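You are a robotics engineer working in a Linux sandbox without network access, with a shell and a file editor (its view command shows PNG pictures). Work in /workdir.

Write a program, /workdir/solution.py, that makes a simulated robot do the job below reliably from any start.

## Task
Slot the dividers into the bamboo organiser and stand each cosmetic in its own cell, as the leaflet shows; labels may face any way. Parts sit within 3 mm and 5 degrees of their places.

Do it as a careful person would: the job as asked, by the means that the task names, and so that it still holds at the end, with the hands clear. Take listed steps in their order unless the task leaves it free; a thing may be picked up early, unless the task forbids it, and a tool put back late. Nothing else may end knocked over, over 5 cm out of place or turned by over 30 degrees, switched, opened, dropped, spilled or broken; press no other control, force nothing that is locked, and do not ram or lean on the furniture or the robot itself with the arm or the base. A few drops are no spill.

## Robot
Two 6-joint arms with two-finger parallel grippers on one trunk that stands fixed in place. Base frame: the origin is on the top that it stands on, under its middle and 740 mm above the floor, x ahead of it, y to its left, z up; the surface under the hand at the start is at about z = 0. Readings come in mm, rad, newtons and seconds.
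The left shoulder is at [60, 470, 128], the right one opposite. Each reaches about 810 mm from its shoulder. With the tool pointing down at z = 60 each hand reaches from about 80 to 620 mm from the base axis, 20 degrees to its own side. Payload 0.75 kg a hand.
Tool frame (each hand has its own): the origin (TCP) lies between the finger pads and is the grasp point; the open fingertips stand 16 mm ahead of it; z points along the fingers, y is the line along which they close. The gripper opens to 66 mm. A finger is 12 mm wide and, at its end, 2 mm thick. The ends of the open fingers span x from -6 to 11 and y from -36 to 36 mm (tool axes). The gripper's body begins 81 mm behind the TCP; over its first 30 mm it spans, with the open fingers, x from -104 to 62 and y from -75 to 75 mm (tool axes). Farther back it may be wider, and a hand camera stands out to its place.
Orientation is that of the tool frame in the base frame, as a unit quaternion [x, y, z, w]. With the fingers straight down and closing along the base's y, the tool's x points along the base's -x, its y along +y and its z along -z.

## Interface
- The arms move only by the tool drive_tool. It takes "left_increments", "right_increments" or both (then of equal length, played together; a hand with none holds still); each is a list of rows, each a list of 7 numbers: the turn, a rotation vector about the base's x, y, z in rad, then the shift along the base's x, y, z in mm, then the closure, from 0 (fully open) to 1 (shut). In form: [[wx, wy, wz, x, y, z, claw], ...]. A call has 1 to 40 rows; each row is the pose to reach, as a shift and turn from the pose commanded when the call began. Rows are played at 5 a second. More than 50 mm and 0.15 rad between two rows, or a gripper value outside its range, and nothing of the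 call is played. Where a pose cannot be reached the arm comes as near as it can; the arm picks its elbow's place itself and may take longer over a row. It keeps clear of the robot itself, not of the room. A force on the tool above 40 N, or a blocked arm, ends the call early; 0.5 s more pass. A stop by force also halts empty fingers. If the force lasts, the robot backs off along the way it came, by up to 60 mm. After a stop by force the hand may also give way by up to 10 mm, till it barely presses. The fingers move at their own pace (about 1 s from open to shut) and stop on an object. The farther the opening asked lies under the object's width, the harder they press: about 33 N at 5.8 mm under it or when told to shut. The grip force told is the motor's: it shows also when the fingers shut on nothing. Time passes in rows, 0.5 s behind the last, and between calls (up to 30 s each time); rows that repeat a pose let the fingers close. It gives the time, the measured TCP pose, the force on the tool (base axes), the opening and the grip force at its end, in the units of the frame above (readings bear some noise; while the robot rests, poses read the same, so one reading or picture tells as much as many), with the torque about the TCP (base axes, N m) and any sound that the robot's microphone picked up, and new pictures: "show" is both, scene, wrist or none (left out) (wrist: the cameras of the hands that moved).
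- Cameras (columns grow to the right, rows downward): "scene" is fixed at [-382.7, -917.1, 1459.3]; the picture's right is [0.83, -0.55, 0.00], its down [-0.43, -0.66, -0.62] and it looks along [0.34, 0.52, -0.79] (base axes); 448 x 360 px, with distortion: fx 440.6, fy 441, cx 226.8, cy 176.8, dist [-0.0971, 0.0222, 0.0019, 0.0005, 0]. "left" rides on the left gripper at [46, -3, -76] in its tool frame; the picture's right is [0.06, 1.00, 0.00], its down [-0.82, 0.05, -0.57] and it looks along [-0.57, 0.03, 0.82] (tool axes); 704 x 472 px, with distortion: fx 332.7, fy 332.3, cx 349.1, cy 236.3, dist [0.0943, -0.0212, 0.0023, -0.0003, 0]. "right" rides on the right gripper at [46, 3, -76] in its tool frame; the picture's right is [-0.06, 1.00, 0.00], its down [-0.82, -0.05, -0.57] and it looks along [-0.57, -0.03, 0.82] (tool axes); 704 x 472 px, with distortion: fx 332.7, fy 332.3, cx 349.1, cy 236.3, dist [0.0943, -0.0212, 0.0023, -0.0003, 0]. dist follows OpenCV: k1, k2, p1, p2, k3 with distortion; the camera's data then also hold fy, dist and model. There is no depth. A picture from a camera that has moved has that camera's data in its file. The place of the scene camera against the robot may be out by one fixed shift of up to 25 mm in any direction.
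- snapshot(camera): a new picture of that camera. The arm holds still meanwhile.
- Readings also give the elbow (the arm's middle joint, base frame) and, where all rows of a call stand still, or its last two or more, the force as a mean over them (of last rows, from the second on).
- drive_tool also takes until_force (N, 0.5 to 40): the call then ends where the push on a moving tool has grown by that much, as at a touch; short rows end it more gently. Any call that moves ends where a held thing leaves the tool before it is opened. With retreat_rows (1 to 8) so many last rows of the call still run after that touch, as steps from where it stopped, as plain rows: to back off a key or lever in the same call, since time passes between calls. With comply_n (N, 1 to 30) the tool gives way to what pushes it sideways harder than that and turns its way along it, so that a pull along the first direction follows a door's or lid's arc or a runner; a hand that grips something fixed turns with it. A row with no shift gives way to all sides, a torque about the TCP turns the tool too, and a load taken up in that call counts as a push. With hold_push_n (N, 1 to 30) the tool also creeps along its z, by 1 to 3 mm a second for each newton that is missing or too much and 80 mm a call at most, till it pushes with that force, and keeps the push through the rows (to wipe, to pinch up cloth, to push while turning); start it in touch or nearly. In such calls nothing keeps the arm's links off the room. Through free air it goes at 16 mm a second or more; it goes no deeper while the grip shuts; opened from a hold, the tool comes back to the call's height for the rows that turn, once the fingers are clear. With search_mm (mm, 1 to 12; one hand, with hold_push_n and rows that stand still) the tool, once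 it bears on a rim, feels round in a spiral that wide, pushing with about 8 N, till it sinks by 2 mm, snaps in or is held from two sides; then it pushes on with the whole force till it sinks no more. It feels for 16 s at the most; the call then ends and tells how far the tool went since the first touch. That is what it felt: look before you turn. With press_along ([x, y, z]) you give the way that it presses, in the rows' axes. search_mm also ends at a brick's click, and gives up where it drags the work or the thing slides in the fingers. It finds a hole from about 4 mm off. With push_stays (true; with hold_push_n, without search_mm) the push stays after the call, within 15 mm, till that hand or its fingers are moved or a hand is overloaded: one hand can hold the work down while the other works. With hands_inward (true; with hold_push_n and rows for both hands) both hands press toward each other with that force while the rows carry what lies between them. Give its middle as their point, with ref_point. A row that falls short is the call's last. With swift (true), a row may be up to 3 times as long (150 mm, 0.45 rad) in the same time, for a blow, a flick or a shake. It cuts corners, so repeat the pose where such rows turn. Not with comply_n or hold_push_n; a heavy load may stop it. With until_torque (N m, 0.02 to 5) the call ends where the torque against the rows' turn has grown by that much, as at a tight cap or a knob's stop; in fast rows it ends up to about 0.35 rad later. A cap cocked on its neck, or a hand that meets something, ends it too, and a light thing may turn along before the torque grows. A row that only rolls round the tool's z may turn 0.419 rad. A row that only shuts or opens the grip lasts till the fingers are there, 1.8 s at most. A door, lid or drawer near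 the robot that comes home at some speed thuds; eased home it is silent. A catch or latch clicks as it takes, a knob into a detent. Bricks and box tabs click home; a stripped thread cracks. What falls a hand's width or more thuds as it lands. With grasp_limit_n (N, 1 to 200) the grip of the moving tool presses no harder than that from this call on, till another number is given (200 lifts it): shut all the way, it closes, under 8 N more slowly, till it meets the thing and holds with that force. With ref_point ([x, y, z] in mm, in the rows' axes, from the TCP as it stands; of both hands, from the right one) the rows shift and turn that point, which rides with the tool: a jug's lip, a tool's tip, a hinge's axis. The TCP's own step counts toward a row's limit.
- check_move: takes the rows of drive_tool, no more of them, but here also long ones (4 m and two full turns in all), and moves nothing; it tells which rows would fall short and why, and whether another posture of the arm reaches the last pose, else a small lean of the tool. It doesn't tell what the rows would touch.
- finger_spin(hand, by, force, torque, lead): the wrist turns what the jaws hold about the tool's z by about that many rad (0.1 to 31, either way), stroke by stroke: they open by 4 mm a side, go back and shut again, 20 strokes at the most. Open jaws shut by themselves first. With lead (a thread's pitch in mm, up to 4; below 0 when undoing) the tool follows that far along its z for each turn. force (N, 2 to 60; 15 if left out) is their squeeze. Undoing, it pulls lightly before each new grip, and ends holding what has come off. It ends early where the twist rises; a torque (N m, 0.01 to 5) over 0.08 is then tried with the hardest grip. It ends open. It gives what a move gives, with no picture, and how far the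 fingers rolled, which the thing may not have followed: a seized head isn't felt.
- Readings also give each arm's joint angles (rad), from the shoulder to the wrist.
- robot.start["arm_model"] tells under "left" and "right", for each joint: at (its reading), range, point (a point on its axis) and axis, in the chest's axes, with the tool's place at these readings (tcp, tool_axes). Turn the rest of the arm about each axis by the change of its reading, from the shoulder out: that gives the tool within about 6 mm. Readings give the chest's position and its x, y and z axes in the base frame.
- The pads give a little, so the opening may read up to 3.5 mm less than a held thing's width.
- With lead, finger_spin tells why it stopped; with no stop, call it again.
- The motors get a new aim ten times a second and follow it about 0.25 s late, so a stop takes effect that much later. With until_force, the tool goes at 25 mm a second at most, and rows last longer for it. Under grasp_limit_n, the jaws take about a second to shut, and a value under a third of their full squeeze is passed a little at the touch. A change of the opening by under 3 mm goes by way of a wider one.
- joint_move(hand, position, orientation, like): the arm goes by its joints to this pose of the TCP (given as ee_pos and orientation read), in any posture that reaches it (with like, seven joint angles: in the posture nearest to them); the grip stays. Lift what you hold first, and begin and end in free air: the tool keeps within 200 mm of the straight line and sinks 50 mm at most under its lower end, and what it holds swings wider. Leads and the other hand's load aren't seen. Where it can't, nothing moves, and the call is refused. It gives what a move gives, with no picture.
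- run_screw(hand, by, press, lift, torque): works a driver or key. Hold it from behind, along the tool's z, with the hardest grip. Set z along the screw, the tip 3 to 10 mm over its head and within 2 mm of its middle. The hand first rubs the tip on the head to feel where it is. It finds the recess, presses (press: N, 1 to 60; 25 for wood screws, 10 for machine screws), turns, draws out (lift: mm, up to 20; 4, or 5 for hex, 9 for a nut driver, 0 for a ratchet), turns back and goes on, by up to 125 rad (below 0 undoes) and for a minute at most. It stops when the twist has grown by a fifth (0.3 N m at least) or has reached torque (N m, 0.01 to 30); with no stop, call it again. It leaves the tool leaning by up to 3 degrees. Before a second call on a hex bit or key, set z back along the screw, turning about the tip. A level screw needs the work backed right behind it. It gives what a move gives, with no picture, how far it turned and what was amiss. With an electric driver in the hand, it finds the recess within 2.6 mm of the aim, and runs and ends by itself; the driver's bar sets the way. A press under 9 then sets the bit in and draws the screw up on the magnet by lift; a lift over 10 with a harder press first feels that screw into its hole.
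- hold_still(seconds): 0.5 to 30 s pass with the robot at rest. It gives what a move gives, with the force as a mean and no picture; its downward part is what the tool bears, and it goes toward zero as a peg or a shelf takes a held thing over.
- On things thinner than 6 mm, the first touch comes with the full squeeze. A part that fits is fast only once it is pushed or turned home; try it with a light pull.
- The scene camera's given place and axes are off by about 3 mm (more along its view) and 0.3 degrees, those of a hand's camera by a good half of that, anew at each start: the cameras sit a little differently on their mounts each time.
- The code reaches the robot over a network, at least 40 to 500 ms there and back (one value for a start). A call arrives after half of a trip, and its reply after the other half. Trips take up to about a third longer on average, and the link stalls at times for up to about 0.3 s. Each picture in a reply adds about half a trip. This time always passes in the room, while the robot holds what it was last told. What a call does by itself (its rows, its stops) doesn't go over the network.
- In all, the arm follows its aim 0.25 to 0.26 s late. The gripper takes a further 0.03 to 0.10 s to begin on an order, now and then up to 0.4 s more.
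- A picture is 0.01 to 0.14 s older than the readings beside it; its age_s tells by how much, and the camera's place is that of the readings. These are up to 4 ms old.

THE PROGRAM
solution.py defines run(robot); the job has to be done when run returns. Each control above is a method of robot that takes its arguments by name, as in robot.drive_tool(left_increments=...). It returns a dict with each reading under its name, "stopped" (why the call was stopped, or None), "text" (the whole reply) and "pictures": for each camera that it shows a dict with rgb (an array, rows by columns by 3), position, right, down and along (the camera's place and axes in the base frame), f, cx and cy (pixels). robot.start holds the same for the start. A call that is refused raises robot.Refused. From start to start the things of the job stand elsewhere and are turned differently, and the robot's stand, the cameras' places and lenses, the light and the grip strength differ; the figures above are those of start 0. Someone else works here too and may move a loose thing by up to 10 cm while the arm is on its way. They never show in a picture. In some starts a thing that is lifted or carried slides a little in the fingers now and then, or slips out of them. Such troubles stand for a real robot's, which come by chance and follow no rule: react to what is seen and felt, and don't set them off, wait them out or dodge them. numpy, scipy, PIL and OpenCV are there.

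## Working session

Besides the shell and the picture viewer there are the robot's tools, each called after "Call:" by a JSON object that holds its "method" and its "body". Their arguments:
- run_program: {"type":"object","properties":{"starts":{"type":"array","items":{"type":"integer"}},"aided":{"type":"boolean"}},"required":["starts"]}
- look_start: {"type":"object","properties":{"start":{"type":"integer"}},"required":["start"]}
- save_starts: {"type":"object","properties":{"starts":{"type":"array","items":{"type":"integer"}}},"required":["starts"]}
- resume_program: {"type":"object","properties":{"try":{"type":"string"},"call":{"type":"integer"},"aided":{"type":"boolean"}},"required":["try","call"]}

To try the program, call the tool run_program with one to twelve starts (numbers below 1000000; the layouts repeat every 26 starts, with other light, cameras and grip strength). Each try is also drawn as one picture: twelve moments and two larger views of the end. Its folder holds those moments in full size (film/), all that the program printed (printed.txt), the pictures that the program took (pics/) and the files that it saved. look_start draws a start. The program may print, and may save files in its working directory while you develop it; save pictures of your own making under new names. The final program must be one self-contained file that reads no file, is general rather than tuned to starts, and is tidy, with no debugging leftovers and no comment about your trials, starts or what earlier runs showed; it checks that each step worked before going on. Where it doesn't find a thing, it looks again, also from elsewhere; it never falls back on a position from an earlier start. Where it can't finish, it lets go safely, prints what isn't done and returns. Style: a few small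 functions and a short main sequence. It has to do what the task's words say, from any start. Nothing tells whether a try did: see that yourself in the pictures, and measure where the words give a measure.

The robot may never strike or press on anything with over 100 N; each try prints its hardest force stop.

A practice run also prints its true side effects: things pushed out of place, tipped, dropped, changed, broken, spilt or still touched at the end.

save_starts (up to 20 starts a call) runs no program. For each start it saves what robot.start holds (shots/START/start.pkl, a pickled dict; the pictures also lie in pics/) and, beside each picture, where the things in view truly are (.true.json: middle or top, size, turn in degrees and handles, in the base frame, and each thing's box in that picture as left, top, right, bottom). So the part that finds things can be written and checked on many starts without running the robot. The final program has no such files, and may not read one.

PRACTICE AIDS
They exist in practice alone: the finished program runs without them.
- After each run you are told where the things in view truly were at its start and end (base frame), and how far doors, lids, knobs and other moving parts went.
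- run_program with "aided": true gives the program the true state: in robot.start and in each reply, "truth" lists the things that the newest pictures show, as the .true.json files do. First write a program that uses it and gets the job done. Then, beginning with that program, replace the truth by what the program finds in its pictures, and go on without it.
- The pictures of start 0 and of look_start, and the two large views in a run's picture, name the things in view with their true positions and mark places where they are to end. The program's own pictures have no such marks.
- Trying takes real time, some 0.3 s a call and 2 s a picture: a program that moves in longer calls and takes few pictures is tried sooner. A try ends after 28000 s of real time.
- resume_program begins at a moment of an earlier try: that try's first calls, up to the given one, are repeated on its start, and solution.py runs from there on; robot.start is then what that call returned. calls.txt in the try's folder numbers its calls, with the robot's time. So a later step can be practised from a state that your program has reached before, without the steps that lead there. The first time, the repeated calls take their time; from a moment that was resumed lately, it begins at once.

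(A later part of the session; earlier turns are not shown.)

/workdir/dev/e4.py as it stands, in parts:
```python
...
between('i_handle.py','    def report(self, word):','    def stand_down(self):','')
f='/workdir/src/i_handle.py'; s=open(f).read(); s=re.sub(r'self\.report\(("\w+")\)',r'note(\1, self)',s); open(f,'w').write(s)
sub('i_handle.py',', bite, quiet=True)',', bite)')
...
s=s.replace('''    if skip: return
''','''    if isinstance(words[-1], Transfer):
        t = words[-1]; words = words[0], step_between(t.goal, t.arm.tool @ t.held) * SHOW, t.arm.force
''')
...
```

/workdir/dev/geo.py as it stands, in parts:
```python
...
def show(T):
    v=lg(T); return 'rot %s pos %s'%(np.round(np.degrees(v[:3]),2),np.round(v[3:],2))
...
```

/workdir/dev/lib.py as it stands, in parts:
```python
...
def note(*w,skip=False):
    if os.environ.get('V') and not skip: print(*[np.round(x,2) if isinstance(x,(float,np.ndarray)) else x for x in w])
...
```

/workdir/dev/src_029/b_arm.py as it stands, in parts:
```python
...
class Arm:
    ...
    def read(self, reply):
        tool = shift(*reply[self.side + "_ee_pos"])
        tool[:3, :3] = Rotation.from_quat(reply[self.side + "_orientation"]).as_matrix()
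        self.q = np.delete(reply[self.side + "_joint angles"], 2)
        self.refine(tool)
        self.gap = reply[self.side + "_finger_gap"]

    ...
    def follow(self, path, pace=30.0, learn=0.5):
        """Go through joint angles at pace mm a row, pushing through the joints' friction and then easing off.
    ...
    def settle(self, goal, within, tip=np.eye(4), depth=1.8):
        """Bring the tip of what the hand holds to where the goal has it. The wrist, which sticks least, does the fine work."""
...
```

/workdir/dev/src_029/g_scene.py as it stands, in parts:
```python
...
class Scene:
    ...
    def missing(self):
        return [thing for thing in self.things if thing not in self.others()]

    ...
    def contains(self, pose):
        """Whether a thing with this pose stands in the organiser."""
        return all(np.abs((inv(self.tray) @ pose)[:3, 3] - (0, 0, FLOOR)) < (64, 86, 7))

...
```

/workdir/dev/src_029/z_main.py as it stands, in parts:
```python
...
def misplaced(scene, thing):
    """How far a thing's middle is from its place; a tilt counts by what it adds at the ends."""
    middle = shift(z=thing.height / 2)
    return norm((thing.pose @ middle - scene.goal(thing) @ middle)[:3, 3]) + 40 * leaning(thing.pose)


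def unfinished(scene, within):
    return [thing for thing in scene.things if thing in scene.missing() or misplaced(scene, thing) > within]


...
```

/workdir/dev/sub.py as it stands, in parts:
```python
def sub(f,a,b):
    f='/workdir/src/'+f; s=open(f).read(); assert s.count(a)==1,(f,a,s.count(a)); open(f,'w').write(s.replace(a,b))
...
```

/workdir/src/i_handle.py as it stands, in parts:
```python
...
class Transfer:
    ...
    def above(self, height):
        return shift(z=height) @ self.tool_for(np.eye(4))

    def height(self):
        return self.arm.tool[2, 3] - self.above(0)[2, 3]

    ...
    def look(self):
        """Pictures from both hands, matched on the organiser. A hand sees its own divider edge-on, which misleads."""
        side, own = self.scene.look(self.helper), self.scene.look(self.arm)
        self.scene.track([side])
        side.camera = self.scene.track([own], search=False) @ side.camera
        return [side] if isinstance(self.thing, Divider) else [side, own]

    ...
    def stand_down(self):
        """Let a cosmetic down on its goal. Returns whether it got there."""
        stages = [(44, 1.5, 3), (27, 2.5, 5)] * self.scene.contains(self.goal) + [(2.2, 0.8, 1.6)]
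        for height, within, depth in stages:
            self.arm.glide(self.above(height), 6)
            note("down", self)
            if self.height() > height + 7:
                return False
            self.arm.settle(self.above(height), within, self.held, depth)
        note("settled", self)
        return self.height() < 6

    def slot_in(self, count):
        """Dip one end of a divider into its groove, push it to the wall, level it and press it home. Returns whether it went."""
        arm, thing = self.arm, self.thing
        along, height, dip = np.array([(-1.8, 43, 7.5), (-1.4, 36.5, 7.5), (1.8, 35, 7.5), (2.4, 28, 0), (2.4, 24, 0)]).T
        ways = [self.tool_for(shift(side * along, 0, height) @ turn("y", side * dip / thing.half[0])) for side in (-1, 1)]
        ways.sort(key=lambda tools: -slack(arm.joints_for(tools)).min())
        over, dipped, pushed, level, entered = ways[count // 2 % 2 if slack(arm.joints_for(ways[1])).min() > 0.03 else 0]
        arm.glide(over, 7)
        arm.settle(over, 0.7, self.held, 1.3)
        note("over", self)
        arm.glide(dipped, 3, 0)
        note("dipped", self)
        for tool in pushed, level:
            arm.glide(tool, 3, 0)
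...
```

```bash
cd /workdir && cat src/a_core.py src/b_arm.py && cat dev/build.py && ls runs | grep -E '^02[3-8]' | tr '\n' ' ' && grep -E "^(in hand|watched|settled|PLACED|down|MOVE)" runs/028_start209/printed.txt | tail -42 | cut -c1-200
```

```text
"""Build the make-up organiser as its leaflet shows: dividers first, then the cosmetics row by row.

Lengths are in mm. A pose is a 4 x 4 matrix in the base frame; most helpers take stacks of them.
"""
from collections import namedtuple
from copy import copy
from itertools import islice, product

import cv2
import numpy as np
from numpy.linalg import inv, norm
from scipy.optimize import least_squares
from scipy.spatial.transform import Rotation


class Trouble(Exception):
    """A step did not work out."""


def attempt(step, *args):
    """Try a step, and say what went wrong if it did not work out. Returns whether it did."""
    try:
        step(*args)
    except Trouble as trouble:
        print("Trouble:", trouble)
        note("TROUBLE", trouble)
        return False
    return True


# ---------------------------------------------------------------- poses

def shift(x=0.0, y=0.0, z=0.0):
    x, y, z = np.broadcast_arrays(x, y, z)
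    pose = np.tile(np.eye(4), x.shape + (1, 1))
    pose[..., :3, 3] = np.stack([x, y, z], -1)
    return pose


def turn(axis, angle):
    i, j = {"x": (1, 2), "y": (2, 0), "z": (0, 1)}[axis]
    pose = np.tile(np.eye(4), np.shape(angle) + (1, 1))
    pose[..., i, i] = pose[..., j, j] = np.cos(angle)
    pose[..., j, i], pose[..., i, j] = np.sin(angle), -np.sin(angle)
    return pose


def flat(x, y, yaw, z=0.0):
    return shift(x, y, z) @ turn("z", yaw)


def twist(step):
    """The pose of a rotation vector followed by a shift."""
    step = np.asarray(step, float)
    pose = shift(*np.moveaxis(step[..., 3:], -1, 0))
    pose[..., :3, :3] = Rotation.from_rotvec(step[..., :3].reshape(-1, 3)).as_matrix().reshape(step.shape[:-1] + (3, 3))
    return pose


def step_between(start, end):
    """Rotation vector and shift, in base axes, that lead from one pose to another."""
    rotation = Rotation.from_matrix(end[:3, :3] @ start[:3, :3].T).as_rotvec()
    return np.r_[rotation, end[:3, 3] - start[:3, 3]]


def stepped(pose, step):
    moved = twist(step)
    moved[:3, :3], moved[:3, 3] = moved[:3, :3] @ pose[:3, :3], pose[:3, 3] + step[3:]
    return moved


def carry(pose, points):
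    return np.asarray(points, float) @ np.swapaxes(pose[..., :3, :3], -1, -2) + pose[..., None, :3, 3]


def rings(*radii, count):
    """The origin, then points in circles around it."""
    angles = np.linspace(0, 2 * np.pi, count, endpoint=False)
    return np.vstack([(0, 0), *(radius * np.c_[np.cos(angles), np.sin(angles)] for radius in radii)])


def unit(vectors):
    return vectors / (norm(vectors, axis=-1, keepdims=True) + 1e-12)


deg = np.radians
DOWN = turn("y", np.pi)

# ---------------------------------------------------------------- arms

UPPER_ARM, FOREARM, HAND, OPENING = shift(59.55, 0, 300), 300.0, 199.7, 66.0
JOINT_LOW = np.array([-2.95, -1.7, 0.36, -2.0, 0.35, -2.95])
JOINT_HIGH = np.array([2.95, 1.17, 2.95, 2.0, 2.13, 2.95])
FRICTION = np.array([0.0052, 0.0128, 0.0075, 0.002, 0.002, 0.0055])
LEVER = np.array([200.0, 200.0, 200.0, 1.0, 1.0, 1.0])
# How far an arm may differ from its readings: joint offsets, then the seats of its base, its hand and its camera.
ARM_DOUBT = np.r_[0.015, 0.007, 0.005, 0.04, 0.03, 0.04, 0.005, 0.005, 1e-4, 2, 2, 3,
                  0.002, 0.002, 1e-4, 0.8, 0.8, 1.2, 0.003, 0.003, 0.003, 1.5, 1.5, 2.5]


class Arm:
    """One arm. Joint angles are always the motors' readings; poses are true ones unless called as read."""

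    def __init__(self, robot, side):
        self.robot, self.side, self.sign = robot, side, 1 if side == "right" else -1
        self.shoulder, self.error, self.closure = shift(60, -470 * self.sign, 128), np.zeros(24), 0.0
        self.read(robot.start)
        self.mount = inv(self.as_read(self.q)) @ camera_pose(robot.start["pictures"][side])
        self.aim = self.as_read(self.q - self.sag(self.q))

    def links(self, q, error=None):
        """Poses of the elbow, the wrist and the tool."""
        error = self.error if error is None else error
        q, sign, base = np.moveaxis(q + error[..., :6], -1, 0), self.sign, self.shoulder @ twist(error[..., 6:12])
        elbow = base @ turn("z", sign * q[0]) @ turn("y", q[1]) @ UPPER_ARM @ turn("y", q[2])
        wrist = elbow @ shift(z=FOREARM) @ turn("z", sign * q[3]) @ turn("y", q[4])
        return elbow, wrist, wrist @ turn("z", sign * q[5]) @ shift(z=HAND) @ twist(error[..., 12:18])

    def tool_at(self, q):
        return self.links(q)[2]

    def as_read(self, q):
        return self.links(q, np.zeros(24))[2]

    @property
    def tool(self):
        return self.tool_at(self.q)

    def is_at(self, tool):
        return norm(step_between(tool, self.tool) * LEVER) < 30

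    def joints_for(self, tool):
        tool = inv(self.shoulder @ twist(self.error[6:12])) @ tool @ inv(twist(self.error[12:18]))
        x, y, z = np.moveaxis(tool[..., :3, 3] - HAND * tool[..., :3, 2], -1, 0)
        upper, crank = norm(UPPER_ARM[:3, 3]), np.arctan2(UPPER_ARM[0, 3], UPPER_ARM[2, 3])
        bend = np.arccos(np.clip((x * x + y * y + z * z - upper ** 2 - FOREARM ** 2) / (2 * upper * FOREARM), -1, 1))
        waist = np.arctan2(y, x)
        lean = np.arctan2(np.hypot(x, y), z) - np.arctan2(FOREARM * np.sin(bend), upper + FOREARM * np.cos(bend))
        rest = turn("y", -lean - bend) @ turn("z", -waist) @ tool
        return np.stack([self.sign * waist, lean - crank, bend + crank,
                         self.sign * np.arctan2(rest[..., 1, 2], rest[..., 0, 2]),
                         np.arccos(np.clip(rest[..., 2, 2], -1, 1)),
                         self.sign * np.arctan2(rest[..., 2, 1], -rest[..., 2, 0])], -1) - self.error[:6]

    def sag(self, q):
        """How far the soft joints give under the arm's own weight."""
        outward = [np.cos(q[0]), self.sign * np.sin(q[0]), 0]
        elbow, wrist, tool = ((link - self.shoulder)[:3, 3] @ outward for link in self.links(q, np.zeros(24)))
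        outer = 0.45 * (elbow + wrist) + 0.5 * wrist + 0.4 * tool
        return np.array([0, 2.7e-5 * (0.4 * elbow + outer), 1.9e-5 * (outer - 1.8 * elbow), 0, 0, 0])

    def read(self, reply):
        tool = shift(*reply[self.side + "_ee_pos"])
        tool[:3, :3] = Rotation.from_quat(reply[self.side + "_orientation"]).as_matrix()
        self.q = np.delete(reply[self.side + "_joint angles"], 2)
        self.refine(tool)
        self.gap = reply[self.side + "_finger_gap"]

    def refine(self, tool):
        """Correct the coarse joint angles by the finer reading of the tool's pose."""
        here = self.as_read(self.q)
        slopes = np.array([step_between(here, near) for near in self.as_read(self.q + 1e-4 * np.eye(6))]) * LEVER / 1e-4
        self.q = self.q + np.linalg.solve(slopes @ slopes.T + 1e4 * np.eye(6), slopes @ (step_between(here, tool) * LEVER))

    def look(self):
        picture = self.robot.snapshot(camera=self.side)["pictures"][self.side]
        self.refine(camera_pose(picture) @ inv(self.mount))
        return View(self, picture)

    def send(self, aims, closure):
        """Play commanded poses; raises Trouble if the robot ends the call early."""
        steps = [(a, step_between(a, b)) for a, b in zip([self.aim, *aims], aims)]
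        counts = [int(max(norm(step[:3]) / 0.14, norm(step[3:]) / 45)) + 1 for _, step in steps]
        aims = [stepped(a, step * k / count) for (a, step), count in zip(steps, counts) for k in range(1, count + 1)]
        for first in range(0, len(aims), 40):
            part = aims[first:first + 40]
            rows = [[*map(float, step_between(self.aim, aim)), float(closure)] for aim in part]
            try:
                reply = self.robot.drive_tool(**{self.side + "_increments": rows})
            except self.robot.Refused as refusal:
                raise Trouble(f"the {self.side} arm refused to move ({refusal})")
            self.read(reply)
            self.aim, self.closure = part[-1], closure
            if reply["stopped"] or "out of reach" in reply["text"]:
                self.aim = self.as_read(self.q - self.sag(self.q))
                raise Trouble(f"the {self.side} arm stopped short ({reply['stopped'] or 'out of reach'})")

    def follow(self, path, pace=30.0, learn=0.5):
        """Go through joint angles at pace mm a row, pushing through the joints' friction and then easing off.

        The share learn of the miss at the end is put down to an error in the commanded pose.
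        """
        corners = np.vstack([self.q, path])
        fine = np.vstack([corners[:1], *(np.linspace(a, b, 11)[1:] for a, b in zip(corners, corners[1:]))])
        travel = norm(np.diff(self.tool_at(fine)[:, :3, 3], axis=0), axis=1)
        length = np.r_[0, np.cumsum(np.maximum(travel, 270 * norm(np.diff(fine, axis=0), axis=1)) + 1e-9)]
        stops = np.linspace(0, length[-1], int(length[-1] / pace) + 2)
        way = np.stack([np.interp(stops, length, angles) for angles in fine.T], 1)
        goals = list(zip(way[1:], FRICTION * np.clip(np.diff(way, axis=0) / 0.001, -1, 1)))
        goals += [goals[-1]] * 2 + [(way[-1], 0)]
        self.send([self.as_read(q - self.sag(q) + push) for q, push in goals], self.closure)
        miss = step_between(self.as_read(way[-1]), self.as_read(self.q))
        self.aim = stepped(self.aim, learn * miss * min(1, 4 / norm(miss * LEVER)))

    def glide(self, goal, pace=15.0, learn=0.5):
        """Go straight to a tool pose."""
        step = step_between(self.tool, goal)
        count = int(norm(step * LEVER) / 15) + 1
        self.follow(self.joints_for(np.array([stepped(self.tool, step * k / count) for k in range(1, count + 1)])), pace, learn)

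    def settle(self, goal, within, tip=np.eye(4), depth=1.8):
        """Bring the tip of what the hand holds to where the goal has it. The wrist, which sticks least, does the fine work."""
        for _ in range(7):
            miss = step_between(self.tool @ tip, goal @ tip)
            if abs(miss[5]) > depth or norm(miss[3:5]) > 3.5 or norm(miss[:3]) > 0.03:
                self.glide(goal)
            elif norm(miss[3:5]) > within:
                weights, turns = np.array([25, 25, 80, 1, 1, 0.3]), np.eye(6)[3:]
                slopes = np.array([step_between(self.tool @ tip, near @ tip) for near in self.tool_at(self.q + 1e-4 * turns)]) / 1e-4
                self.follow([self.q + np.linalg.lstsq((slopes * weights).T, miss * weights, rcond=None)[0] @ turns])
            else:
                return

    def set_gap(self, gap):
        """Open or shut the fingers without moving the hand."""
        self.send([self.aim] * 2, np.clip(1 - gap / OPENING, 0, 1))


def slack(q):
    """How far joint angles stay inside their useful range."""
    return np.minimum(q - JOINT_LOW, JOINT_HIGH - q).min(-1)
"""build.py [main file] [--final]: concatenate the modules into solution.py"""
import sys,glob,re
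args=[a for a in sys.argv[1:] if a[0]!='-']
files=sorted(glob.glob('/workdir/src/[a-y]_*.py'))+[args[0] if args else '/workdir/src/z_main.py']
text='\n\n\n'.join(open(f).read().strip('\n') for f in files)+'\n'
if '--final' in sys.argv: text=re.sub(r'(?m)^ *note\(.*\n','',text)
else:
    res=[a[9:].split(':') for a in sys.argv if a.startswith('--resume=')]
    text+='RESUME = %r\n'%((res[0][0],int(res[0][1])) if res else None,)+open('/workdir/dev/wrap.py').read()
    for a in sys.argv:
        if a.startswith('--hook='): text+=open('/workdir/dev/%s.py'%a[7:]).read()
compile(text,'solution.py','exec'); open('/workdir/solution.py','w').write(text); print(len(text.splitlines()),'lines')
023_start130 023_start131 023_start132 023_start136 023_start140 023_start141 023_start144 023_start147 023_start149 023_start150 024_start102 024_start136 024_start140 024_start144 024_start147 024_start150 024_start8 024_start9 025_start102 025_start200 025_start201 025_start202 025_start203 025_start204 025_start205 025_start206 025_start207 025_start208 025_start209 025_start210 026_start211 026_start212 026_start213 026_start214 026_start215 026_start216 026_start217 026_start218 026_start219 026_start220 026_start221 026_start222 028_start200 028_start209 028_start210 028_start216 
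```

```bash
cd /workdir && ls runs/028_start209 runs/025_start209; cat dev/wrap.py; grep -E "(in hand|watched|settled|PLACED|down|MOVE)" runs/028_start209/notes.txt 2>/dev/null | tail -42 | cut -c1-200
```

```text
runs/025_start209:
calib.pkl
calls.txt
film
film.png
log.pkl
notes.txt
pics
printed.txt
solution.py

runs/028_start209:
calib.pkl
calls.txt
film
film.png
log.pkl
notes.txt
pics
printed.txt
solution.py


# ---------------------------------------------------------------- development log
import pickle as _pickle, time as _time, traceback as _traceback
_run = run


def _packed(reply):
    out = dict(reply)
    out["pictures"] = {k: {**p, "rgb": cv2.imencode(".png", p["rgb"])[1]} for k, p in (reply.get("pictures") or {}).items()}
    return out


def _unpacked(reply):
    return {**reply, "pictures": {k: {**p, "rgb": cv2.imdecode(p["rgb"], 1)} for k, p in reply["pictures"].items()}}


class _Logged:
    def __init__(self, robot):
        self._robot, self.start, self.Refused, self.calls, self.old = robot, robot.start, robot.Refused, [], []
        if RESUME:
            past = _pickle.load(open("/workdir/runs/%s/log.pkl" % RESUME[0], "rb"))
            self.start, self.old = _unpacked(past["start"]), past["calls"][:RESUME[1]]

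    def __getattr__(self, name):
        def call(**args):
            if len(self.calls) < len(self.old):
                old = self.old[len(self.calls)]
                assert old[0] == name, ("replay differs", len(self.calls), old[0], name)
                self.calls.append(old)
                return _unpacked(old[2])
            reply = getattr(self._robot, name)(**args)
            self.calls.append((name, args, _packed(reply)))
            return reply
        return call


_NOTES = []


SHOW = np.array([57.3, 57.3, 57.3, 1, 1, 1])


def note(*words, skip=False):
    if isinstance(words[-1], Transfer):
        t = words[-1]; words = words[0], step_between(t.goal, t.arm.tool @ t.held) * SHOW, np.array([c[2][t.arm.side + "_force"] for c in _LOG.calls if t.arm.side + "_force" in c[2]][-1])
    _NOTES.append("[%d] " % len(_LOG.calls) + " ".join(np.array2string(w, precision=2, suppress_small=True, max_line_width=250) if isinstance(w, np.ndarray) else "%.2f" % w if isinstance(w, float) else str(w) for w in words))


def run(robot):
    global _LOG
    _LOG = _Logged(robot)
    began = _time.process_time(), _time.time()
    try:
        _run(_LOG)
    except Exception:
        _NOTES.append(_traceback.format_exc())
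        print(_traceback.format_exc()[-200:])
    finally:
        print("calls %d pics %d cpu %.0f real %.0f" % (len(_LOG.calls), sum(len(c[2]["pictures"]) for c in _LOG.calls), _time.process_time() - began[0], _time.time() - began[1]))
        _pickle.dump(dict(start=_packed(robot.start), calls=_LOG.calls), open("log.pkl", "wb"))
        open("notes.txt", "w").write("\n".join(_NOTES) + "\n")
[416] settled [-0.19 -0.03  0.19 -0.03 -0.03  3.32] [ 0.7  4.5 -1.5]
[420] PLACED pink lipstick [-0.    0.   -0.    0.49 -0.04  0.  ]
[420] MOVE orange lipstick [('right', 21)] 36.77 [ 460.6  -116.74    8.  ] [342.3   0.4  16. ] [ 0. 20. 20.]
[431] in hand orange lipstick 0.65 0.65 18 [-0.21 -0.04  0.08 -0.91  0.1  -0.35] 20.90
[431] watched [-0.14  0.19 -0.14  0.53 -0.54 54.54] [ 1.7  0.  -0.9]
[432] down [-0.13  0.3  -0.31  0.98  0.29 42.3 ] [2.2 6.  0.3]
[433] down [-0.05  0.18 -0.03 -1.64  1.37 25.7 ] [4.1 7.7 0.6]
[434] down [-0.3   0.16 -0.16 -1.71 -1.07  2.48] [-4.1 -7.1 -2.2]
[436] settled [-0.21 -0.25  0.42 -0.46  0.33  3.24] [-2.3 -6.5 -2.4]
[440] PLACED orange lipstick [-0.   -0.    0.   -0.46 -0.26  0.  ]
[440] MOVE blush stick [('right', 28)] 32.11 [474.22 -42.68   8.  ] [341.94 -43.    16.  ] [ 0. 20. 20.]
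[454] in hand blush stick 0.72 0.72 1 [-0.09  0.46 -0.03 -0.12  0.06  0.65] 27.40
[454] watched [-0.07 -0.15 -0.28  0.69 -0.72 55.66] [-1.4 -2.3 -1.5]
[455] down [-0.07  0.32 -0.03 -0.94  0.45 43.96] [-0.8 -0.6 -1.4]
[456] down [-0.11  0.3  -0.   -1.76 -0.83 25.28] [-0.6 -0.9 -1.5]
[457] down [ 0.28  0.05 -0.29  0.05  0.9   2.01] [ 2.9  5.9 -0.5]
[458] settled [ 0.21 -0.01 -0.18  0.16  0.72  1.84] [ 1.4  3.  -0.7]
[462] PLACED blush stick [-0.    0.   -0.   -1.13  0.1  -0.  ]
[462] MOVE blue nail varnish [('left', 17)] 39.20 [220.44 -93.07   8.  ] [297.78  88.67  16.  ] [ 0. 10. 10.]
[477] in hand blue nail varnish 0.77 0.77 1 [ 0.11  0.91  0.02 -1.17  0.14 -0.05] 15.80
[477] watched [-0.27 -0.83  0.17 -0.38 -0.02 55.06] [ 0.6 -1.3 -0.7]
[478] down [ 0.3   0.09  0.24 -0.65  2.56 41.72] [ 1.2 -2.6 -1.2]
[480] down [ 0.01 -0.09  0.16  0.45  0.18 26.74] [ 1.4 -3.3 -0.1]
[481] down [ 0.17  0.24  0.07 -0.71  0.1   1.8 ] [ 0.   1.  -0.5]
[481] settled [ 0.17  0.24  0.07 -0.71  0.1   1.8 ] [ 0.   1.  -0.5]
[485] PLACED blue nail varnish [-0.    0.    0.    0.1  -0.17  0.  ]
[485] MOVE green nail varnish [('right', 17)] 37.40 [ 157.2  -382.55   -0.  ] [297.69  45.46  16.  ] [ 0. 10. 10.]
[498] in hand green nail varnish 0.64 0.64 35 [ 0.08  0.18  0.02 -0.26 -0.01  0.  ] 15.80
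[498] watched [ 0.13  0.06 -0.21  0.97  0.11 54.39] [ 4.3 10.8  1.6]
[499] down [-0.46  0.15  0.02  0.35 -2.42 47.07] [-4.3 -8.1 -3.1]
[503] down [-0.32  0.17  0.   -0.19  0.01 26.65] [2.4 6.6 1. ]
[504] down [ 0.13  0.09  0.13 -0.5   0.35  0.42] [3.8 9.4 1.4]
[505] settled [-0.06  0.03 -0.18 -0.14 -0.5   1.69] [1.2 2.7 0.6]
[509] PLACED green nail varnish [ 0.    0.    0.    0.04 -0.79  0.  ]
[509] MOVE yellow nail varnish [('right', 17)] 38.00 [ 160.29 -210.46    0.  ] [298.44   0.64  16.  ] [ 0. 20. 20.]
[520] in hand yellow nail varnish 0.62 0.41 65 [ 0.04 -2.01  0.01 -7.92  0.02 22.43] 14.80
[520] watched [-1.34  1.53  0.12 -4.14 -1.63 28.32] [1.8 7.4 0.2]
[521] down [ 0.29 -0.01  0.21 -1.36  1.6  43.23] [ 0.3  2.2 -0.3]
[523] down [-0.19 -0.05 -0.08  0.74 -2.21 25.62] [0.2 0.7 0.2]
[524] down [-0.38  0.22 -0.3  -0.02 -2.78  2.18] [-2.4 -5.9 -0.7]
[526] settled [ 0.12  0.23  0.28 -0.58  0.22  2.76] [ 0.8  2.2 -0.3]
[530] PLACED yellow nail varnish [-0.   -0.   -0.    0.54 -0.24  0.  ]
```

```bash
cd /workdir/dev && cat > r40.py <<'E'
import numpy as np,re,glob
np.set_printoptions(precision=2,suppress=True,linewidth=200)
num=lambda s:np.array(re.findall(r'-?\d+\.?\d*(?:e-?\d+)?',s),float)
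R=[]
for f in sorted(glob.glob('/workdir/runs/02[58]_start*/notes.txt')):
    last={}; fin=None; mv=None; rep=0
    for l in open(f):
        l=l.split('] ',1)[-1]
        if l.startswith('MOVE'): mv=l
        if l.startswith('in hand'): ih=num(l[l.index('['):].split(']')[0])
        if l.startswith('settled'): st=num(l.split(']')[0])
        if l.startswith('PLACED') and 'divider' not in l:
            name=l[7:l.index('[')].strip(); p=num(l[l.index('['):]); g=num(mv[mv.rindex('[',0,mv.rindex('[')):].split(']')[0])
            if abs(g[2]-16)<1:
                if name in last: rep+=1; last[name]['again']=True
                last[name]=dict(run=f.split('/')[-2],name=name,st=st,p=p[3:5],ih=ih,arm='right' in mv.split(')]')[0].split('(')[-1],tilt=num(mv[mv.rindex('['):])[-1],again=False,second=name in last); R.append(last[name])
        if l.startswith('offsets'): fin=num(l).reshape(-1,2)
    print(f.split('/')[-2],'replaced',rep,'final worst',None if fin is None or not len(fin) else np.hypot(*fin.T).max().round(2))
S=np.array([r['st'][3:5] for r in R]); P=np.array([r['p'] for r in R]); print(len(R))
print('settled mean',S.mean(0),'sd',S.std(0),' placed mean',P.mean(0),'sd',P.std(0),' diff sd',(P-S).std(0))
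d=np.hypot(*P.T); print([ (t,round((d>t).mean(),3)) for t in (1,1.25,1.5,1.75,2,2.5,3)])
ds=np.hypot(*S.T); print('settled',[ (t,round((ds>t).mean(),3)) for t in (.4,.5,.6,.8,1,1.5)])
for key in ('name','arm','tilt','second'):
    for v in sorted({r[key] for r in R}):
        k=np.array([r[key]==v for r in R]); print(key,v,k.sum(),'P-S mean',(P-S)[k].mean(0),'sd',(P-S)[k].std(0),'rms P %.2f'%np.sqrt((d[k]**2).mean()),'z %.1f'%np.mean([r['st'][5] for r,q in zip(R,k) if q]))
E
python r40.py
```

```text
025_start102 replaced 0 final worst 1.83
025_start200 replaced 5 final worst 1.33
025_start201 replaced 8 final worst 1.91
025_start202 replaced 1 final worst 1.57
025_start203 replaced 0 final worst 1.64
025_start204 replaced 3 final worst 1.9
025_start205 replaced 0 final worst 1.46
025_start206 replaced 1 final worst 1.77
025_start207 replaced 1 final worst 1.83
025_start208 replaced 1 final worst 1.45
025_start209 replaced 1 final worst 1.54
025_start210 replaced 1 final worst 1.37
028_start200 replaced 1 final worst 1.73
028_start209 replaced 1 final worst 1.1
028_start210 replaced 1 final worst 1.51
028_start216 replaced 1 final worst 1.91
201
settled mean [ 0.02 -0.01] sd [0.42 0.51]  placed mean [-0.11 -0.17] sd [0.96 1.76]  diff sd [0.88 1.67]
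[(1, np.float64(0.517)), (1.25, np.float64(0.348)), (1.5, np.float64(0.234)), (1.75, np.float64(0.149)), (2, np.float64(0.119)), (2.5, np.float64(0.045)), (3, np.float64(0.02))]
settled [(0.4, np.float64(0.746)), (0.5, np.float64(0.602)), (0.6, np.float64(0.443)), (0.8, np.float64(0.045)), (1, np.float64(0.035)), (1.5, np.float64(0.025))]
name blue nail varnish 4 P-S mean [-0.35 -0.39] sd [0.83 0.23] rms P 0.93 z 2.4
name blue nail varnish True 13 P-S mean [ 0.26 -0.08] sd [0.63 0.52] rms P 1.13 z 2.5
name blush stick 4 P-S mean [-0.74 -0.09] sd [0.45 0.6 ] rms P 1.09 z 2.5
name blush stick True 13 P-S mean [-0.17  0.07] sd [0.71 0.57] rms P 1.06 z 2.3
name face mist 4 P-S mean [-0.19 -0.14] sd [0.8 1.2] rms P 1.44 z 2.7
name face mist True 12 P-S mean [ 0.   -0.21] sd [0.47 0.62] rms P 0.99 z 2.1
name green nail varnish 4 P-S mean [ 0.2  -0.22] sd [0.5  0.88] rms P 1.08 z 1.9
name green nail varnish True 13 P-S mean [ 0.2  -0.34] sd [0.82 0.61] rms P 1.15 z 2.4
name kabuki brush 4 P-S mean [0.03 0.34] sd [0.29 0.3 ] rms P 0.69 z 2.7
name kabuki brush True 16 P-S mean [-0.15 -0.67] sd [1.41 5.25] rms P 5.62 z 1.9
name lip gloss 4 P-S mean [-0.28  0.38] sd [0.78 0.73] rms P 0.95 z 2.5
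name lip gloss True 12 P-S mean [-0.33  0.51] sd [0.38 0.43] rms P 0.98 z 2.4
name orange lipstick 5 P-S mean [ 0.1 -0.8] sd [0.44 0.52] rms P 1.40 z 1.9
name orange lipstick True 15 P-S mean [-0.03 -0.64] sd [0.54 0.9 ] rms P 1.42 z 2.2
name pink lipstick 4 P-S mean [ 0.15 -0.07] sd [0.6  0.24] rms P 0.70 z 2.4
name pink lipstick True 13 P-S mean [-0.27 -0.13] sd [0.67 0.75] rms P 1.29 z 1.9
name primer 5 P-S mean [-0.38 -0.41] sd [0.51 1.3 ] rms P 1.88 z 2.5
name primer True 14 P-S mean [-0.27 -0.22] sd [0.79 0.74] rms P 1.21 z 2.3
name red lipstick 4 P-S mean [-0.68  0.55] sd [0.69 0.53] rms P 1.21 z 2.9
name red lipstick True 14 P-S mean [0.06 0.35] sd [1.31 0.71] rms P 1.69 z 2.4
name yellow nail varnish 5 P-S mean [ 0.4  -0.18] sd [0.82 0.79] rms P 1.37 z 2.4
name yellow nail varnish True 19 P-S mean [-0.42 -0.31] sd [1.09 0.85] rms P 1.71 z 2.4
arm False 57 P-S mean [-0.38 -0.16] sd [0.85 0.85] rms P 1.50 z 2.2
arm True 144 P-S mean [-0.02 -0.16] sd [0.86 1.9 ] rms P 2.19 z 2.3
tilt 0.0 27 P-S mean [-0.41  0.65] sd [1.17 0.88] rms P 1.77 z 2.5
tilt 10.0 64 P-S mean [-0.26 -0.43] sd [0.79 2.68] rms P 2.96 z 2.2
tilt 20.0 74 P-S mean [ 0.06 -0.15] sd [0.85 0.73] rms P 1.24 z 2.3
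tilt 30.0 23 P-S mean [ 0.13 -0.32] sd [0.59 0.68] rms P 1.31 z 2.3
tilt 40.0 10 P-S mean [-0.23 -0.38] sd [0.79 0.52] rms P 1.16 z 2.1
tilt 50.0 2 P-S mean [-0.43  0.44] sd [0.91 0.76] rms P 1.28 z 2.0
tilt 60.0 1 P-S mean [-0.76 -0.99] sd [0. 0.] rms P 1.40 z 1.2
second False 175 P-S mean [-0.04 -0.13] sd [0.83 1.75] rms P 2.05 z 2.3
second True 26 P-S mean [-0.65 -0.37] sd [0.97 0.99] rms P 1.75 z 2.2
```

```bash
cd /workdir && cat src/h_plan.py
```

```text
# ---------------------------------------------------------------- planning

BITE = shift(3, 0, 10)
LIFT, STAND_OFF, PLAY = 55.0, 50.0, 7.0
GOOD, FAIR = 26.0, 16.0
# The bearing from which the idle hand usually watches the other.
WATCH = deg(50)
# The hand behind the fingers as balls (x, y, z, radius): its rail, its camera, its bracket and the wrist.
BODY = np.array([(x, y, -87, 21) for x in (-20, 10) for y in np.linspace(-62, 62, 9)] + [(32, 0, -90, 18), (51, 0, -81, 19)]
                + [(x, y, -117, 32) for x in (-55, -75, -95) for y in (-6, 6)] + [(0, 0, z, 42) for z in (-120, -150, -180, -210)])
HULL = np.vstack([BODY, [(0, y, z, 28) for y in (-35, 35) for z in (-45, -8)]])


def hand_balls(gap):
    z = np.array([16.7, 11, 5, -2, -10, -20, -30, -42, -55, -68])
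    near, far, inner, outer = (np.interp(z, (-68, -55, -40, -20, 0, 16.7), sizes) for sizes in (
        (-30, -27, -22, -14.6, -7.3, -1.2), (28, 26, 22, 15.3, 12, 9.1), (8, 6.5, 5, 3.2, 1.5, 0), (45, 29, 27, 19, 10, 2)))
    return np.vstack([np.c_[x, side * (gap / 2 + y), z, np.clip(-z / 20, 0, 4)]
                      for x in (near, (near + far) / 2, far) for y in (inner, outer) for side in (-1, 1)] + [BODY])


def arm_balls(arm, q, balls):
    """Centres and radii of the balls that ride on the tool, and of those that stand for the forearm."""
    elbow, wrist, tool = arm.links(q)
    forearm = np.linspace(elbow[..., :3, 3], wrist[..., :3, 3], 6, axis=-2)
    return np.concatenate([carry(tool, balls[:, :3]), forearm], -2), np.r_[balls[:, 3], 75, 50, 45, 45, 45, 45]


def room(arm, q, balls, things):
    """How far the arm, and the balls that ride on its tool, keep from the things."""
    centres, radii = arm_balls(arm, q, balls)
    return (clearance(things, centres) - radii).min(-1)


def leeway(arm, q):
    """How far a hand keeps from its arm's base, as the robot reckons it: by the readings and with the fingers open."""
    base = Round("shoulder", shift(*arm.shoulder[:2, 3]), [(0, 85, 111, 111, None), (85, 170, 60, 60, None)])
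    return base.distance(carry(arm.as_read(q), hand_balls(OPENING)[:, :3])).min(-1)


class Limb:
    """An arm as an obstacle for the other one."""

    def __init__(self, arm, q):
        self.centres, self.radii = arm_balls(arm, q, HULL)

    def distance(self, points):
        return (norm(points[..., None, :] - self.centres, axis=-1) - self.radii).min(-1)


def lift_off(scene, thing):
    """The shift that lifts a thing clear: straight up, unless something overhangs it."""
    ways = np.c_[rings(18, count=8), np.full(9, LIFT)]
    points = carry(thing.pose, thing.shell) + ways[:, None, None] * np.array([0.4, 0.7, 1])[:, None, None]
    free = np.minimum(clearance(scene.others(thing, *scene.floors), points).min((1, 2)), 8)
    return shift(*ways[np.argmax(free + 5 * (np.arange(9) == 0)) if isinstance(thing, Cosmetic) else 0])


def rate(scene, arm, thing, pose, grips, gap, lift, ignore=()):
    """For each grip on a thing at this pose: the best spin about the thing's axis, and its score (below 0: no way)."""
    tools = (pose @ thing.spins @ grips[:, None]).reshape(-1, 4, 4)
    stations = [tools, tools @ shift(z=-STAND_OFF), lift @ tools, tools @ shift(z=-STAND_OFF / 2), shift(*lift[:3, 3] / 2) @ tools]
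    q = arm.joints_for(np.array(stations))
    itself = copy(thing)
    itself.pose = pose
    near = [other for other in scene.others(thing, *scene.floors, *ignore)
            if other.distance(pose[None, :3, 3])[0] < 330 or other.name == "wall"]
    reach, stretch, slant = slack(q).min(0), np.maximum(1 - q[..., 2].min(0), 0), np.degrees(leaning(tools @ DOWN))
    free = np.where((reach > 0.03) & (slant < 62), np.minimum(leeway(arm, q[:3]).min(0) - 4, 14), -1)
    for number, angles in enumerate(q):
        left = free > 0
        touchable = scene.floors + [itself] * (number in (0, 3))
        clear = room(arm, angles[left], hand_balls(gap), touchable) > 1.5
        free[left] = np.minimum(free[left], np.where(clear, room(arm, angles[left], hand_balls(gap), near) - 2, -1))
    side_on = np.abs(tools[:, :2, 1] @ turn("z", -arm.sign * WATCH)[:2, 0])
    score = 8.5 + 6 * np.sqrt(np.abs(free)) + 40 * np.minimum(reach, 0.25) + 2 * side_on - 7 * stretch - slant / 6 - slant ** 2 / 600
    for mishap in scene.mishaps:
        score *= np.where(norm((tools - mishap) * (70, 70, 70, 1), axis=(1, 2)) < 60, 0.7, 1)
    score = np.where(free > 0, score, -1).reshape(len(grips), -1)
    return thing.spins[score.argmax(1)], score.max(1)


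# One hand's part in moving a thing; before is the move of the other hand from which it takes the thing over.
Move = namedtuple("Move", "score arm width spin grip goal lift before", defaults=[None] * 3)


def grips_at(place, tilts):
    return place @ turn("y", deg(tilts)) @ DOWN @ inv(BITE)


def both(one, two):
    """The score of two steps that both have to work."""
    return np.where(np.minimum(one, two) > 0, 0.6 * np.minimum(one, two) + 0.2 * (one + two), -1)


def plan(scene, thing, goal, start=None, ignore=()):
    """The best way to take a thing to the goal; None if there is none."""
    moves = []
    start, lift = (thing.pose, lift_off(scene, thing)) if start is None else (start, shift(z=LIFT))
    for arm, (place, width, dislike) in product(scene.arms, thing.holds):
        grips = grips_at(place, np.arange(-130, 131, 10))
        spins, taking = rate(scene, arm, thing, start, grips, width + 2 * PLAY, lift, ignore)
        grips, spins, taking = grips[taking > 0], spins[taking > 0], taking[taking > 0]
        if len(grips):
            turns, leaving = rate(scene, arm, thing, goal, grips, width + PLAY + 2, shift(z=LIFT), ignore)
            moves += [Move(score - dislike, arm, width, spin, grip, goal @ end, lift)
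                      for score, grip, spin, end in zip(both(taking, leaving), grips, spins, turns) if score > 0]
    if not moves and isinstance(thing, Divider):
        moves = relays(scene, thing, goal, ignore)
    return max(moves, key=lambda move: move.score, default=None)


def meetings(arms, grips):
    """For each grip of the left hand with each of the right: how well both can hold a thing in mid-air, and its best pose."""
    x, yaw, roll = np.mgrid[260:341:80, 0:360:30, -90:91:15].reshape(3, -1)
    poses, ease = flat(x, 0, deg(yaw), 200) @ turn("x", deg(roll)), []
    for arm in arms:
        tools = poses @ grips[:, None]
        own_side = -arm.sign * (tools @ shift(z=-HAND))[..., 1, 3]
        off_trunk = (norm(carry(tools @ shift(z=-STAND_OFF), BODY[:, :3])[..., :2], axis=-1) - BODY[:, 3]).min(-1) - 65
        ease.append(np.min([120 * slack(arm.joints_for(tools)), own_side / 3, off_trunk, 75 - np.degrees(leaning(tools @ DOWN))], 0))
    centres, radii, ease = carry(grips, HULL[:, :3]), HULL[:, 3], both(ease[0][:, None] - 5, ease[1] - 5)
    apart = np.array([(norm(one[:, None] - centres[:, None], axis=-1) - radii[:, None] - radii).min((1, 2)) for one in centres])
    return both(ease.max(-1), np.minimum(2 * apart - 10, 40)), poses[ease.argmax(-1)]


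def relays(scene, thing, goal, ignore):
    """Moves that end with a divider at its goal after the hands have passed it between them once or twice."""
    holds = [((thing.spins[:, None] @ grips_at(place, np.arange(-45, 46, 15))).reshape(-1, 4, 4), width) for place, width, _ in thing.holds]
    grips, widths = np.concatenate([part for part, _ in holds]), [width for part, width in holds for _ in part]
    table, lift, ends = meetings(scene.arms, grips), shift(z=LIFT), []

    def rated(arm, pose, play):
        return zip(*map(np.concatenate, zip(*(rate(scene, arm, thing, pose, part, width + play, lift, ignore) for part, width in holds))))

    for arm in scene.arms:
        moves = [Move(score, arm, widths[k], spin, grips[k], lift=lift) for k, (spin, score) in enumerate(rated(arm, thing.pose, 2 * PLAY))]
        for _ in range(2):
            merit, places = (part if arm is scene.arms[0] else part.swapaxes(0, 1) for part in table)
            merit, arm = both(np.array([[move.score] for move in moves]), merit) - 4, scene.partner(arm)
            moves = [Move(merit[i, k], arm, widths[k], np.eye(4), grips[k], before=moves[i]._replace(goal=places[i, k]))
                     for k, i in enumerate(merit.argmax(0))]
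            ends += [move._replace(score=both(move.score, score), goal=goal @ spin)
                     for move, (spin, score) in zip(moves, rated(arm, goal, PLAY + 2))]
    return [move for move in ends if move.score > 0]


def free_spots(scene, thing, goal):
    """Level places with room to stand a thing on its way to the goal, the best first."""
    spots = np.moveaxis(np.mgrid[110:560:10.0, -400:400:10, 30:31], 0, -1)[:, :, 0]
    ground = scene.ground(spots)
    level = np.all([scene.ground(spots + (x, y, 0)) == ground for x in (-22, 22) for y in (-22, 22)], 0) & (ground < FLOOR)
    merit = np.minimum(clearance(scene.others(thing, *scene.floors), spots), 85) - 999 * ~level
    for place in thing.pose, goal:
        arm = min(scene.arms, key=lambda one: norm(one.shoulder[:2, 3] - place[:2, 3]))
        distance = norm(spots[..., :2] - arm.shoulder[:2, 3], axis=-1)
        merit -= 0.4 * np.maximum(np.abs(distance - 380) - 110, 0) + 0.02 * norm(spots - place[:3, 3], axis=-1)
    return [shift(*spot[:2], scene.ground(spot[None])[0]) for spot in peaks(spots, merit, 8, 55)]


def stopovers(scene, thing, goal):
    """Poses to leave a thing in, each with the pose to take it to next and a handicap.

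    A fallen thing that can only be gripped from straight above is first laid down somewhere more open.
    """
    spots = free_spots(scene, thing, goal)
    yield from ((spot, goal, 0) for spot in spots)
    if leaning(thing.pose) > 0.01:
        for spot, yaw in product(spots[:5], deg(np.arange(0, 360, 45))):
            lying = scene.grounded(thing, (spot @ turn("z", yaw) @ turn("y", deg(90)) @ shift(z=-thing.height / 2))[None])[0]
            if np.ptp(scene.ground(carry(lying, 1.2 * thing.shell - (0, 0, 10)))) == 0:
                yield lying, spot, 5


def by_way_of_spot(scene, thing, goal, onward=True):
    """The best move to a place from which a thing can go on, and the score of the worse of the two legs."""
    best = None, -np.inf
    for stop, then, handicap in stopovers(scene, thing, goal):
        if best[1] > GOOD - handicap:
            break
        first = plan(scene, thing, stop)
        second = plan(scene, thing, then, stop) if first and onward else first
        if second and min(first.score, second.score) - handicap > best[1]:
            best = first, min(first.score, second.score) - handicap
    return best


def next_move(scene, thing, goal, movable):
    """What to move next, and how, to get a thing to its goal: directly, by way of a free spot, or after clearing the way."""
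    direct = plan(scene, thing, goal)
    if direct and direct.score > GOOD:
        return thing, direct
    first, score = by_way_of_spot(scene, thing, goal) if isinstance(thing, Cosmetic) else (None, -np.inf)
    if direct and direct.score > max(score - 5, FAIR):
        return thing, direct
    if score > FAIR:
        return thing, first
    sites = np.array([thing.pose[:3, 3], goal[:3, 3]]) + (0, 0, 40)
    for other in sorted((one for one in movable if one is not thing), key=lambda one: one.distance(sites).min())[:4]:
        freed = plan(scene, thing, goal, ignore=[other])
        helps = freed and freed.score > (direct.score + 3 if direct else 0)
        crowds = not (direct or first) and other.distance(carry(thing.pose, thing.shell)).min() < 40
        if (helps or crowds) and (aside := by_way_of_spot(scene, other, other.pose, False)[0]):
            return other, aside
    if direct or first:
        return thing, direct or first
    raise Trouble(f"there is no way to move the {thing.name}")


def exits(arm, q):
    """Joint angles above the given ones from which to travel on, the best first."""
    tool = arm.tool_at(q)
    ways = np.array([(x, y, max(height - tool[2, 3], 0)) for height in (240, 200, 160, 0) for x, y in rings(50, 100, 160, count=12)])
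    ways = ways[np.argsort(norm(ways[:, :2], axis=1) - 1.5 * ways[:, 2], kind="stable")]
    angles = arm.joints_for(shift(*ways.T) @ tool)
    return angles[(slack(angles) > 0.02) & (np.abs(angles - q).max(1) < 1.5)]


def route(scene, arm, goal, balls, load=None):
    """Joint angles that lead up from where the arm is, across and down to the goal, clear of everything; None if there are none."""
    things = scene.others(load) + [Limb(scene.partner(arm), scene.partner(arm).q)]

    def clear(start, end, margin):
        count = int(max(norm((arm.tool_at(start) - arm.tool_at(end))[:3, 3]) / 10, np.abs(end - start).max() / 0.08)) + 2
        return room(arm, np.linspace(start, end, count), balls, things).min() > margin

    for wish in (22, 14, 8, 3):
        ends = [(q, min(wish, room(arm, q, balls, things) - 1.5)) for q in (arm.q, goal)]
        ups, downs = (list(islice((via for via in exits(arm, q) if clear(q, via, margin)), 4)) for q, margin in ends)
        for middle in [], [arm.joints_for(stance(300, -250 * arm.sign, 260, 0, 0))]:
            for up, down in product(ups, downs):
                way = [up, *middle, down]
                if all(clear(start, end, wish) for start, end in zip(way, way[1:])):
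                    note("route", wish, len(middle), arm.tool_at(up)[:3, 3], arm.tool_at(down)[:3, 3])
                    return [*way, goal]
    return None


def stance(x, y, z, yaw, tilt):
    return flat(x, y, deg(yaw), z) @ turn("y", deg(tilt)) @ DOWN


def vantage(scene, arm, thing, goal):
    """The pose from which an idle hand best sees the other one let a thing down on its goal."""
    worker, target = scene.partner(arm), scene.tray if scene.contains(goal) else goal
    limbs = [Limb(worker, q) for q in worker.joints_for(shift(z=[0, -LIFT]) @ worker.tool)]
    yaws = np.repeat(np.arange(-170, 181, 10), 2)
    far_and_near = np.array([stance(-250, 0, 180, 0, -16), stance(-205, 0, 180, 0, -12)] * 36)
    stances = flat(*target[:2, 3], arm.sign * WATCH + deg(yaws)) @ far_and_near
    q, balls, points = arm.joints_for(stances), hand_balls(OPENING), carry(thing.pose, thing.shell)
    free = (slack(q) > 0.05) & (room(arm, q, balls, scene.others()) > 20) & (room(arm, q, balls, limbs) > 40)

    def merit(tool, yaw):
        eye = (tool @ arm.mount)[:3, 3]
        sees_slip = isinstance(thing, Cosmetic) * abs(unit(eye - worker.tool[:3, 3]) @ worker.tool[:3, 1])
        return unhidden(eye, points, scene.others(thing)).mean() + 0.5 * sees_slip - abs(yaw) / 300 + 0.1 * arm.is_at(tool)

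    best = stances[free][np.argsort([*map(merit, stances[free], yaws[free])])[::-1][:4]]
    return next((tool for tool in best if route(scene, arm, arm.joints_for(tool), balls)), arm.tool)
```

```bash
cd /workdir && cat dev/sub.py | head -20 && python - <<'E'
import re
p='src/i_handle.py'; s=open(p).read()
old='''            self.arm.settle(self.above(height), within, self.held, depth)
        note("settled", self)
        return self.height() < 6
'''
new='''            self.arm.settle(self.above(height), within, self.held, depth)
        note("settled", self)
        if self.scene.contains(self.goal):
            self.centre()
        return self.height() < 6

    def centre(self):
        """See where a cosmetic hangs in its cell, and make up for what the arm's readings do not show."""
        views = self.look()
        self.thing.pose = self.arm.tool @ self.held
        note("retracked", self)
        if self.scene.follow(self.thing, views, 0.5):
            self.held = inv(self.arm.tool) @ self.thing.pose
            note("low", self)
            self.arm.settle(self.above(2.2), 0.6, self.held, 1.8)
            note("centred", self)
'''
assert old in s; s=s.replace(old,new)
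open(p,'w').write(s)
p='src/z_main.py'; s=open(p).read()
print(re.findall(r'.*(?:unfinished\(scene, |misplaced\(scene, one\) > |misplaced\(scene, thing\) < ).*',s))
E
```

```text
def sub(f,a,b):
    f='/workdir/src/'+f; s=open(f).read(); assert s.count(a)==1,(f,a,s.count(a)); open(f,'w').write(s.replace(a,b))
def between(f,a,b,new):
    f='/workdir/src/'+f; s=open(f).read(); assert s.count(a)==1,(f,a,s.count(a)); i=s.index(a); j=s.index(b,i) if b else len(s); open(f,'w').write(s[:i]+new+s[j:])
['def unfinished(scene, within):', '    todo = unfinished(scene, 2.0)', '                   and (misplaced(scene, one) > 2 or norm((one.pose - thing.pose)[:2, 3]) < PITCH - 2)]', '        if isinstance(thing, Divider) and misplaced(scene, thing) < 3:', '        if not (looked and unfinished(scene, 2.3) and next_thing(scene)):', '    left = ", ".join(thing.name for thing in unfinished(scene, 3.0))']
```

```bash
cd /workdir && python - <<'E'
import sys; sys.path.insert(0,'dev')
from sub import sub
sub('z_main.py','''def unfinished(scene, within):
    return [thing for thing in scene.things if thing in scene.missing() or misplaced(scene, thing) > within]
''','''def unfinished(scene, within):
    """What is missing or farther than this from its place. A divider is allowed the play of its grooves."""
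    return [thing for thing in scene.things
            if thing in scene.missing() or misplaced(scene, thing) > max(within, 2.3 if isinstance(thing, Divider) else 0)]
''')
sub('z_main.py','todo = unfinished(scene, 2.0)','todo = unfinished(scene, 1.5)')
sub('z_main.py','unfinished(scene, 2.3) and','unfinished(scene, 1.8) and')
E
python dev/build.py && diff -r src dev/src_029
```

```text
1698 lines
diff -r src/i_handle.py dev/src_029/i_handle.py
157,158d156
<         if self.scene.contains(self.goal):
<             self.centre()
160,170d157
< 
<     def centre(self):
<         """See where a cosmetic hangs in its cell, and make up for what the arm's readings do not show."""
<         views = self.look()
<         self.thing.pose = self.arm.tool @ self.held
<         note("retracked", self)
<         if self.scene.follow(self.thing, views, 0.5):
<             self.held = inv(self.arm.tool) @ self.thing.pose
<             note("low", self)
<             self.arm.settle(self.above(2.2), 0.6, self.held, 1.8)
<             note("centred", self)
diff -r src/z_main.py dev/src_029/z_main.py
63,65c63
<     """What is missing or farther than this from its place. A divider is allowed the play of its grooves."""
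<     return [thing for thing in scene.things
<             if thing in scene.missing() or misplaced(scene, thing) > max(within, 2.3 if isinstance(thing, Divider) else 0)]
---
>     return [thing for thing in scene.things if thing in scene.missing() or misplaced(scene, thing) > within]
70c68
<     todo = unfinished(scene, 1.5)
---
>     todo = unfinished(scene, 2.0)
105c103
<         if not (looked and unfinished(scene, 1.8) and next_thing(scene)):
---
>         if not (looked and unfinished(scene, 2.3) and next_thing(scene)):
```

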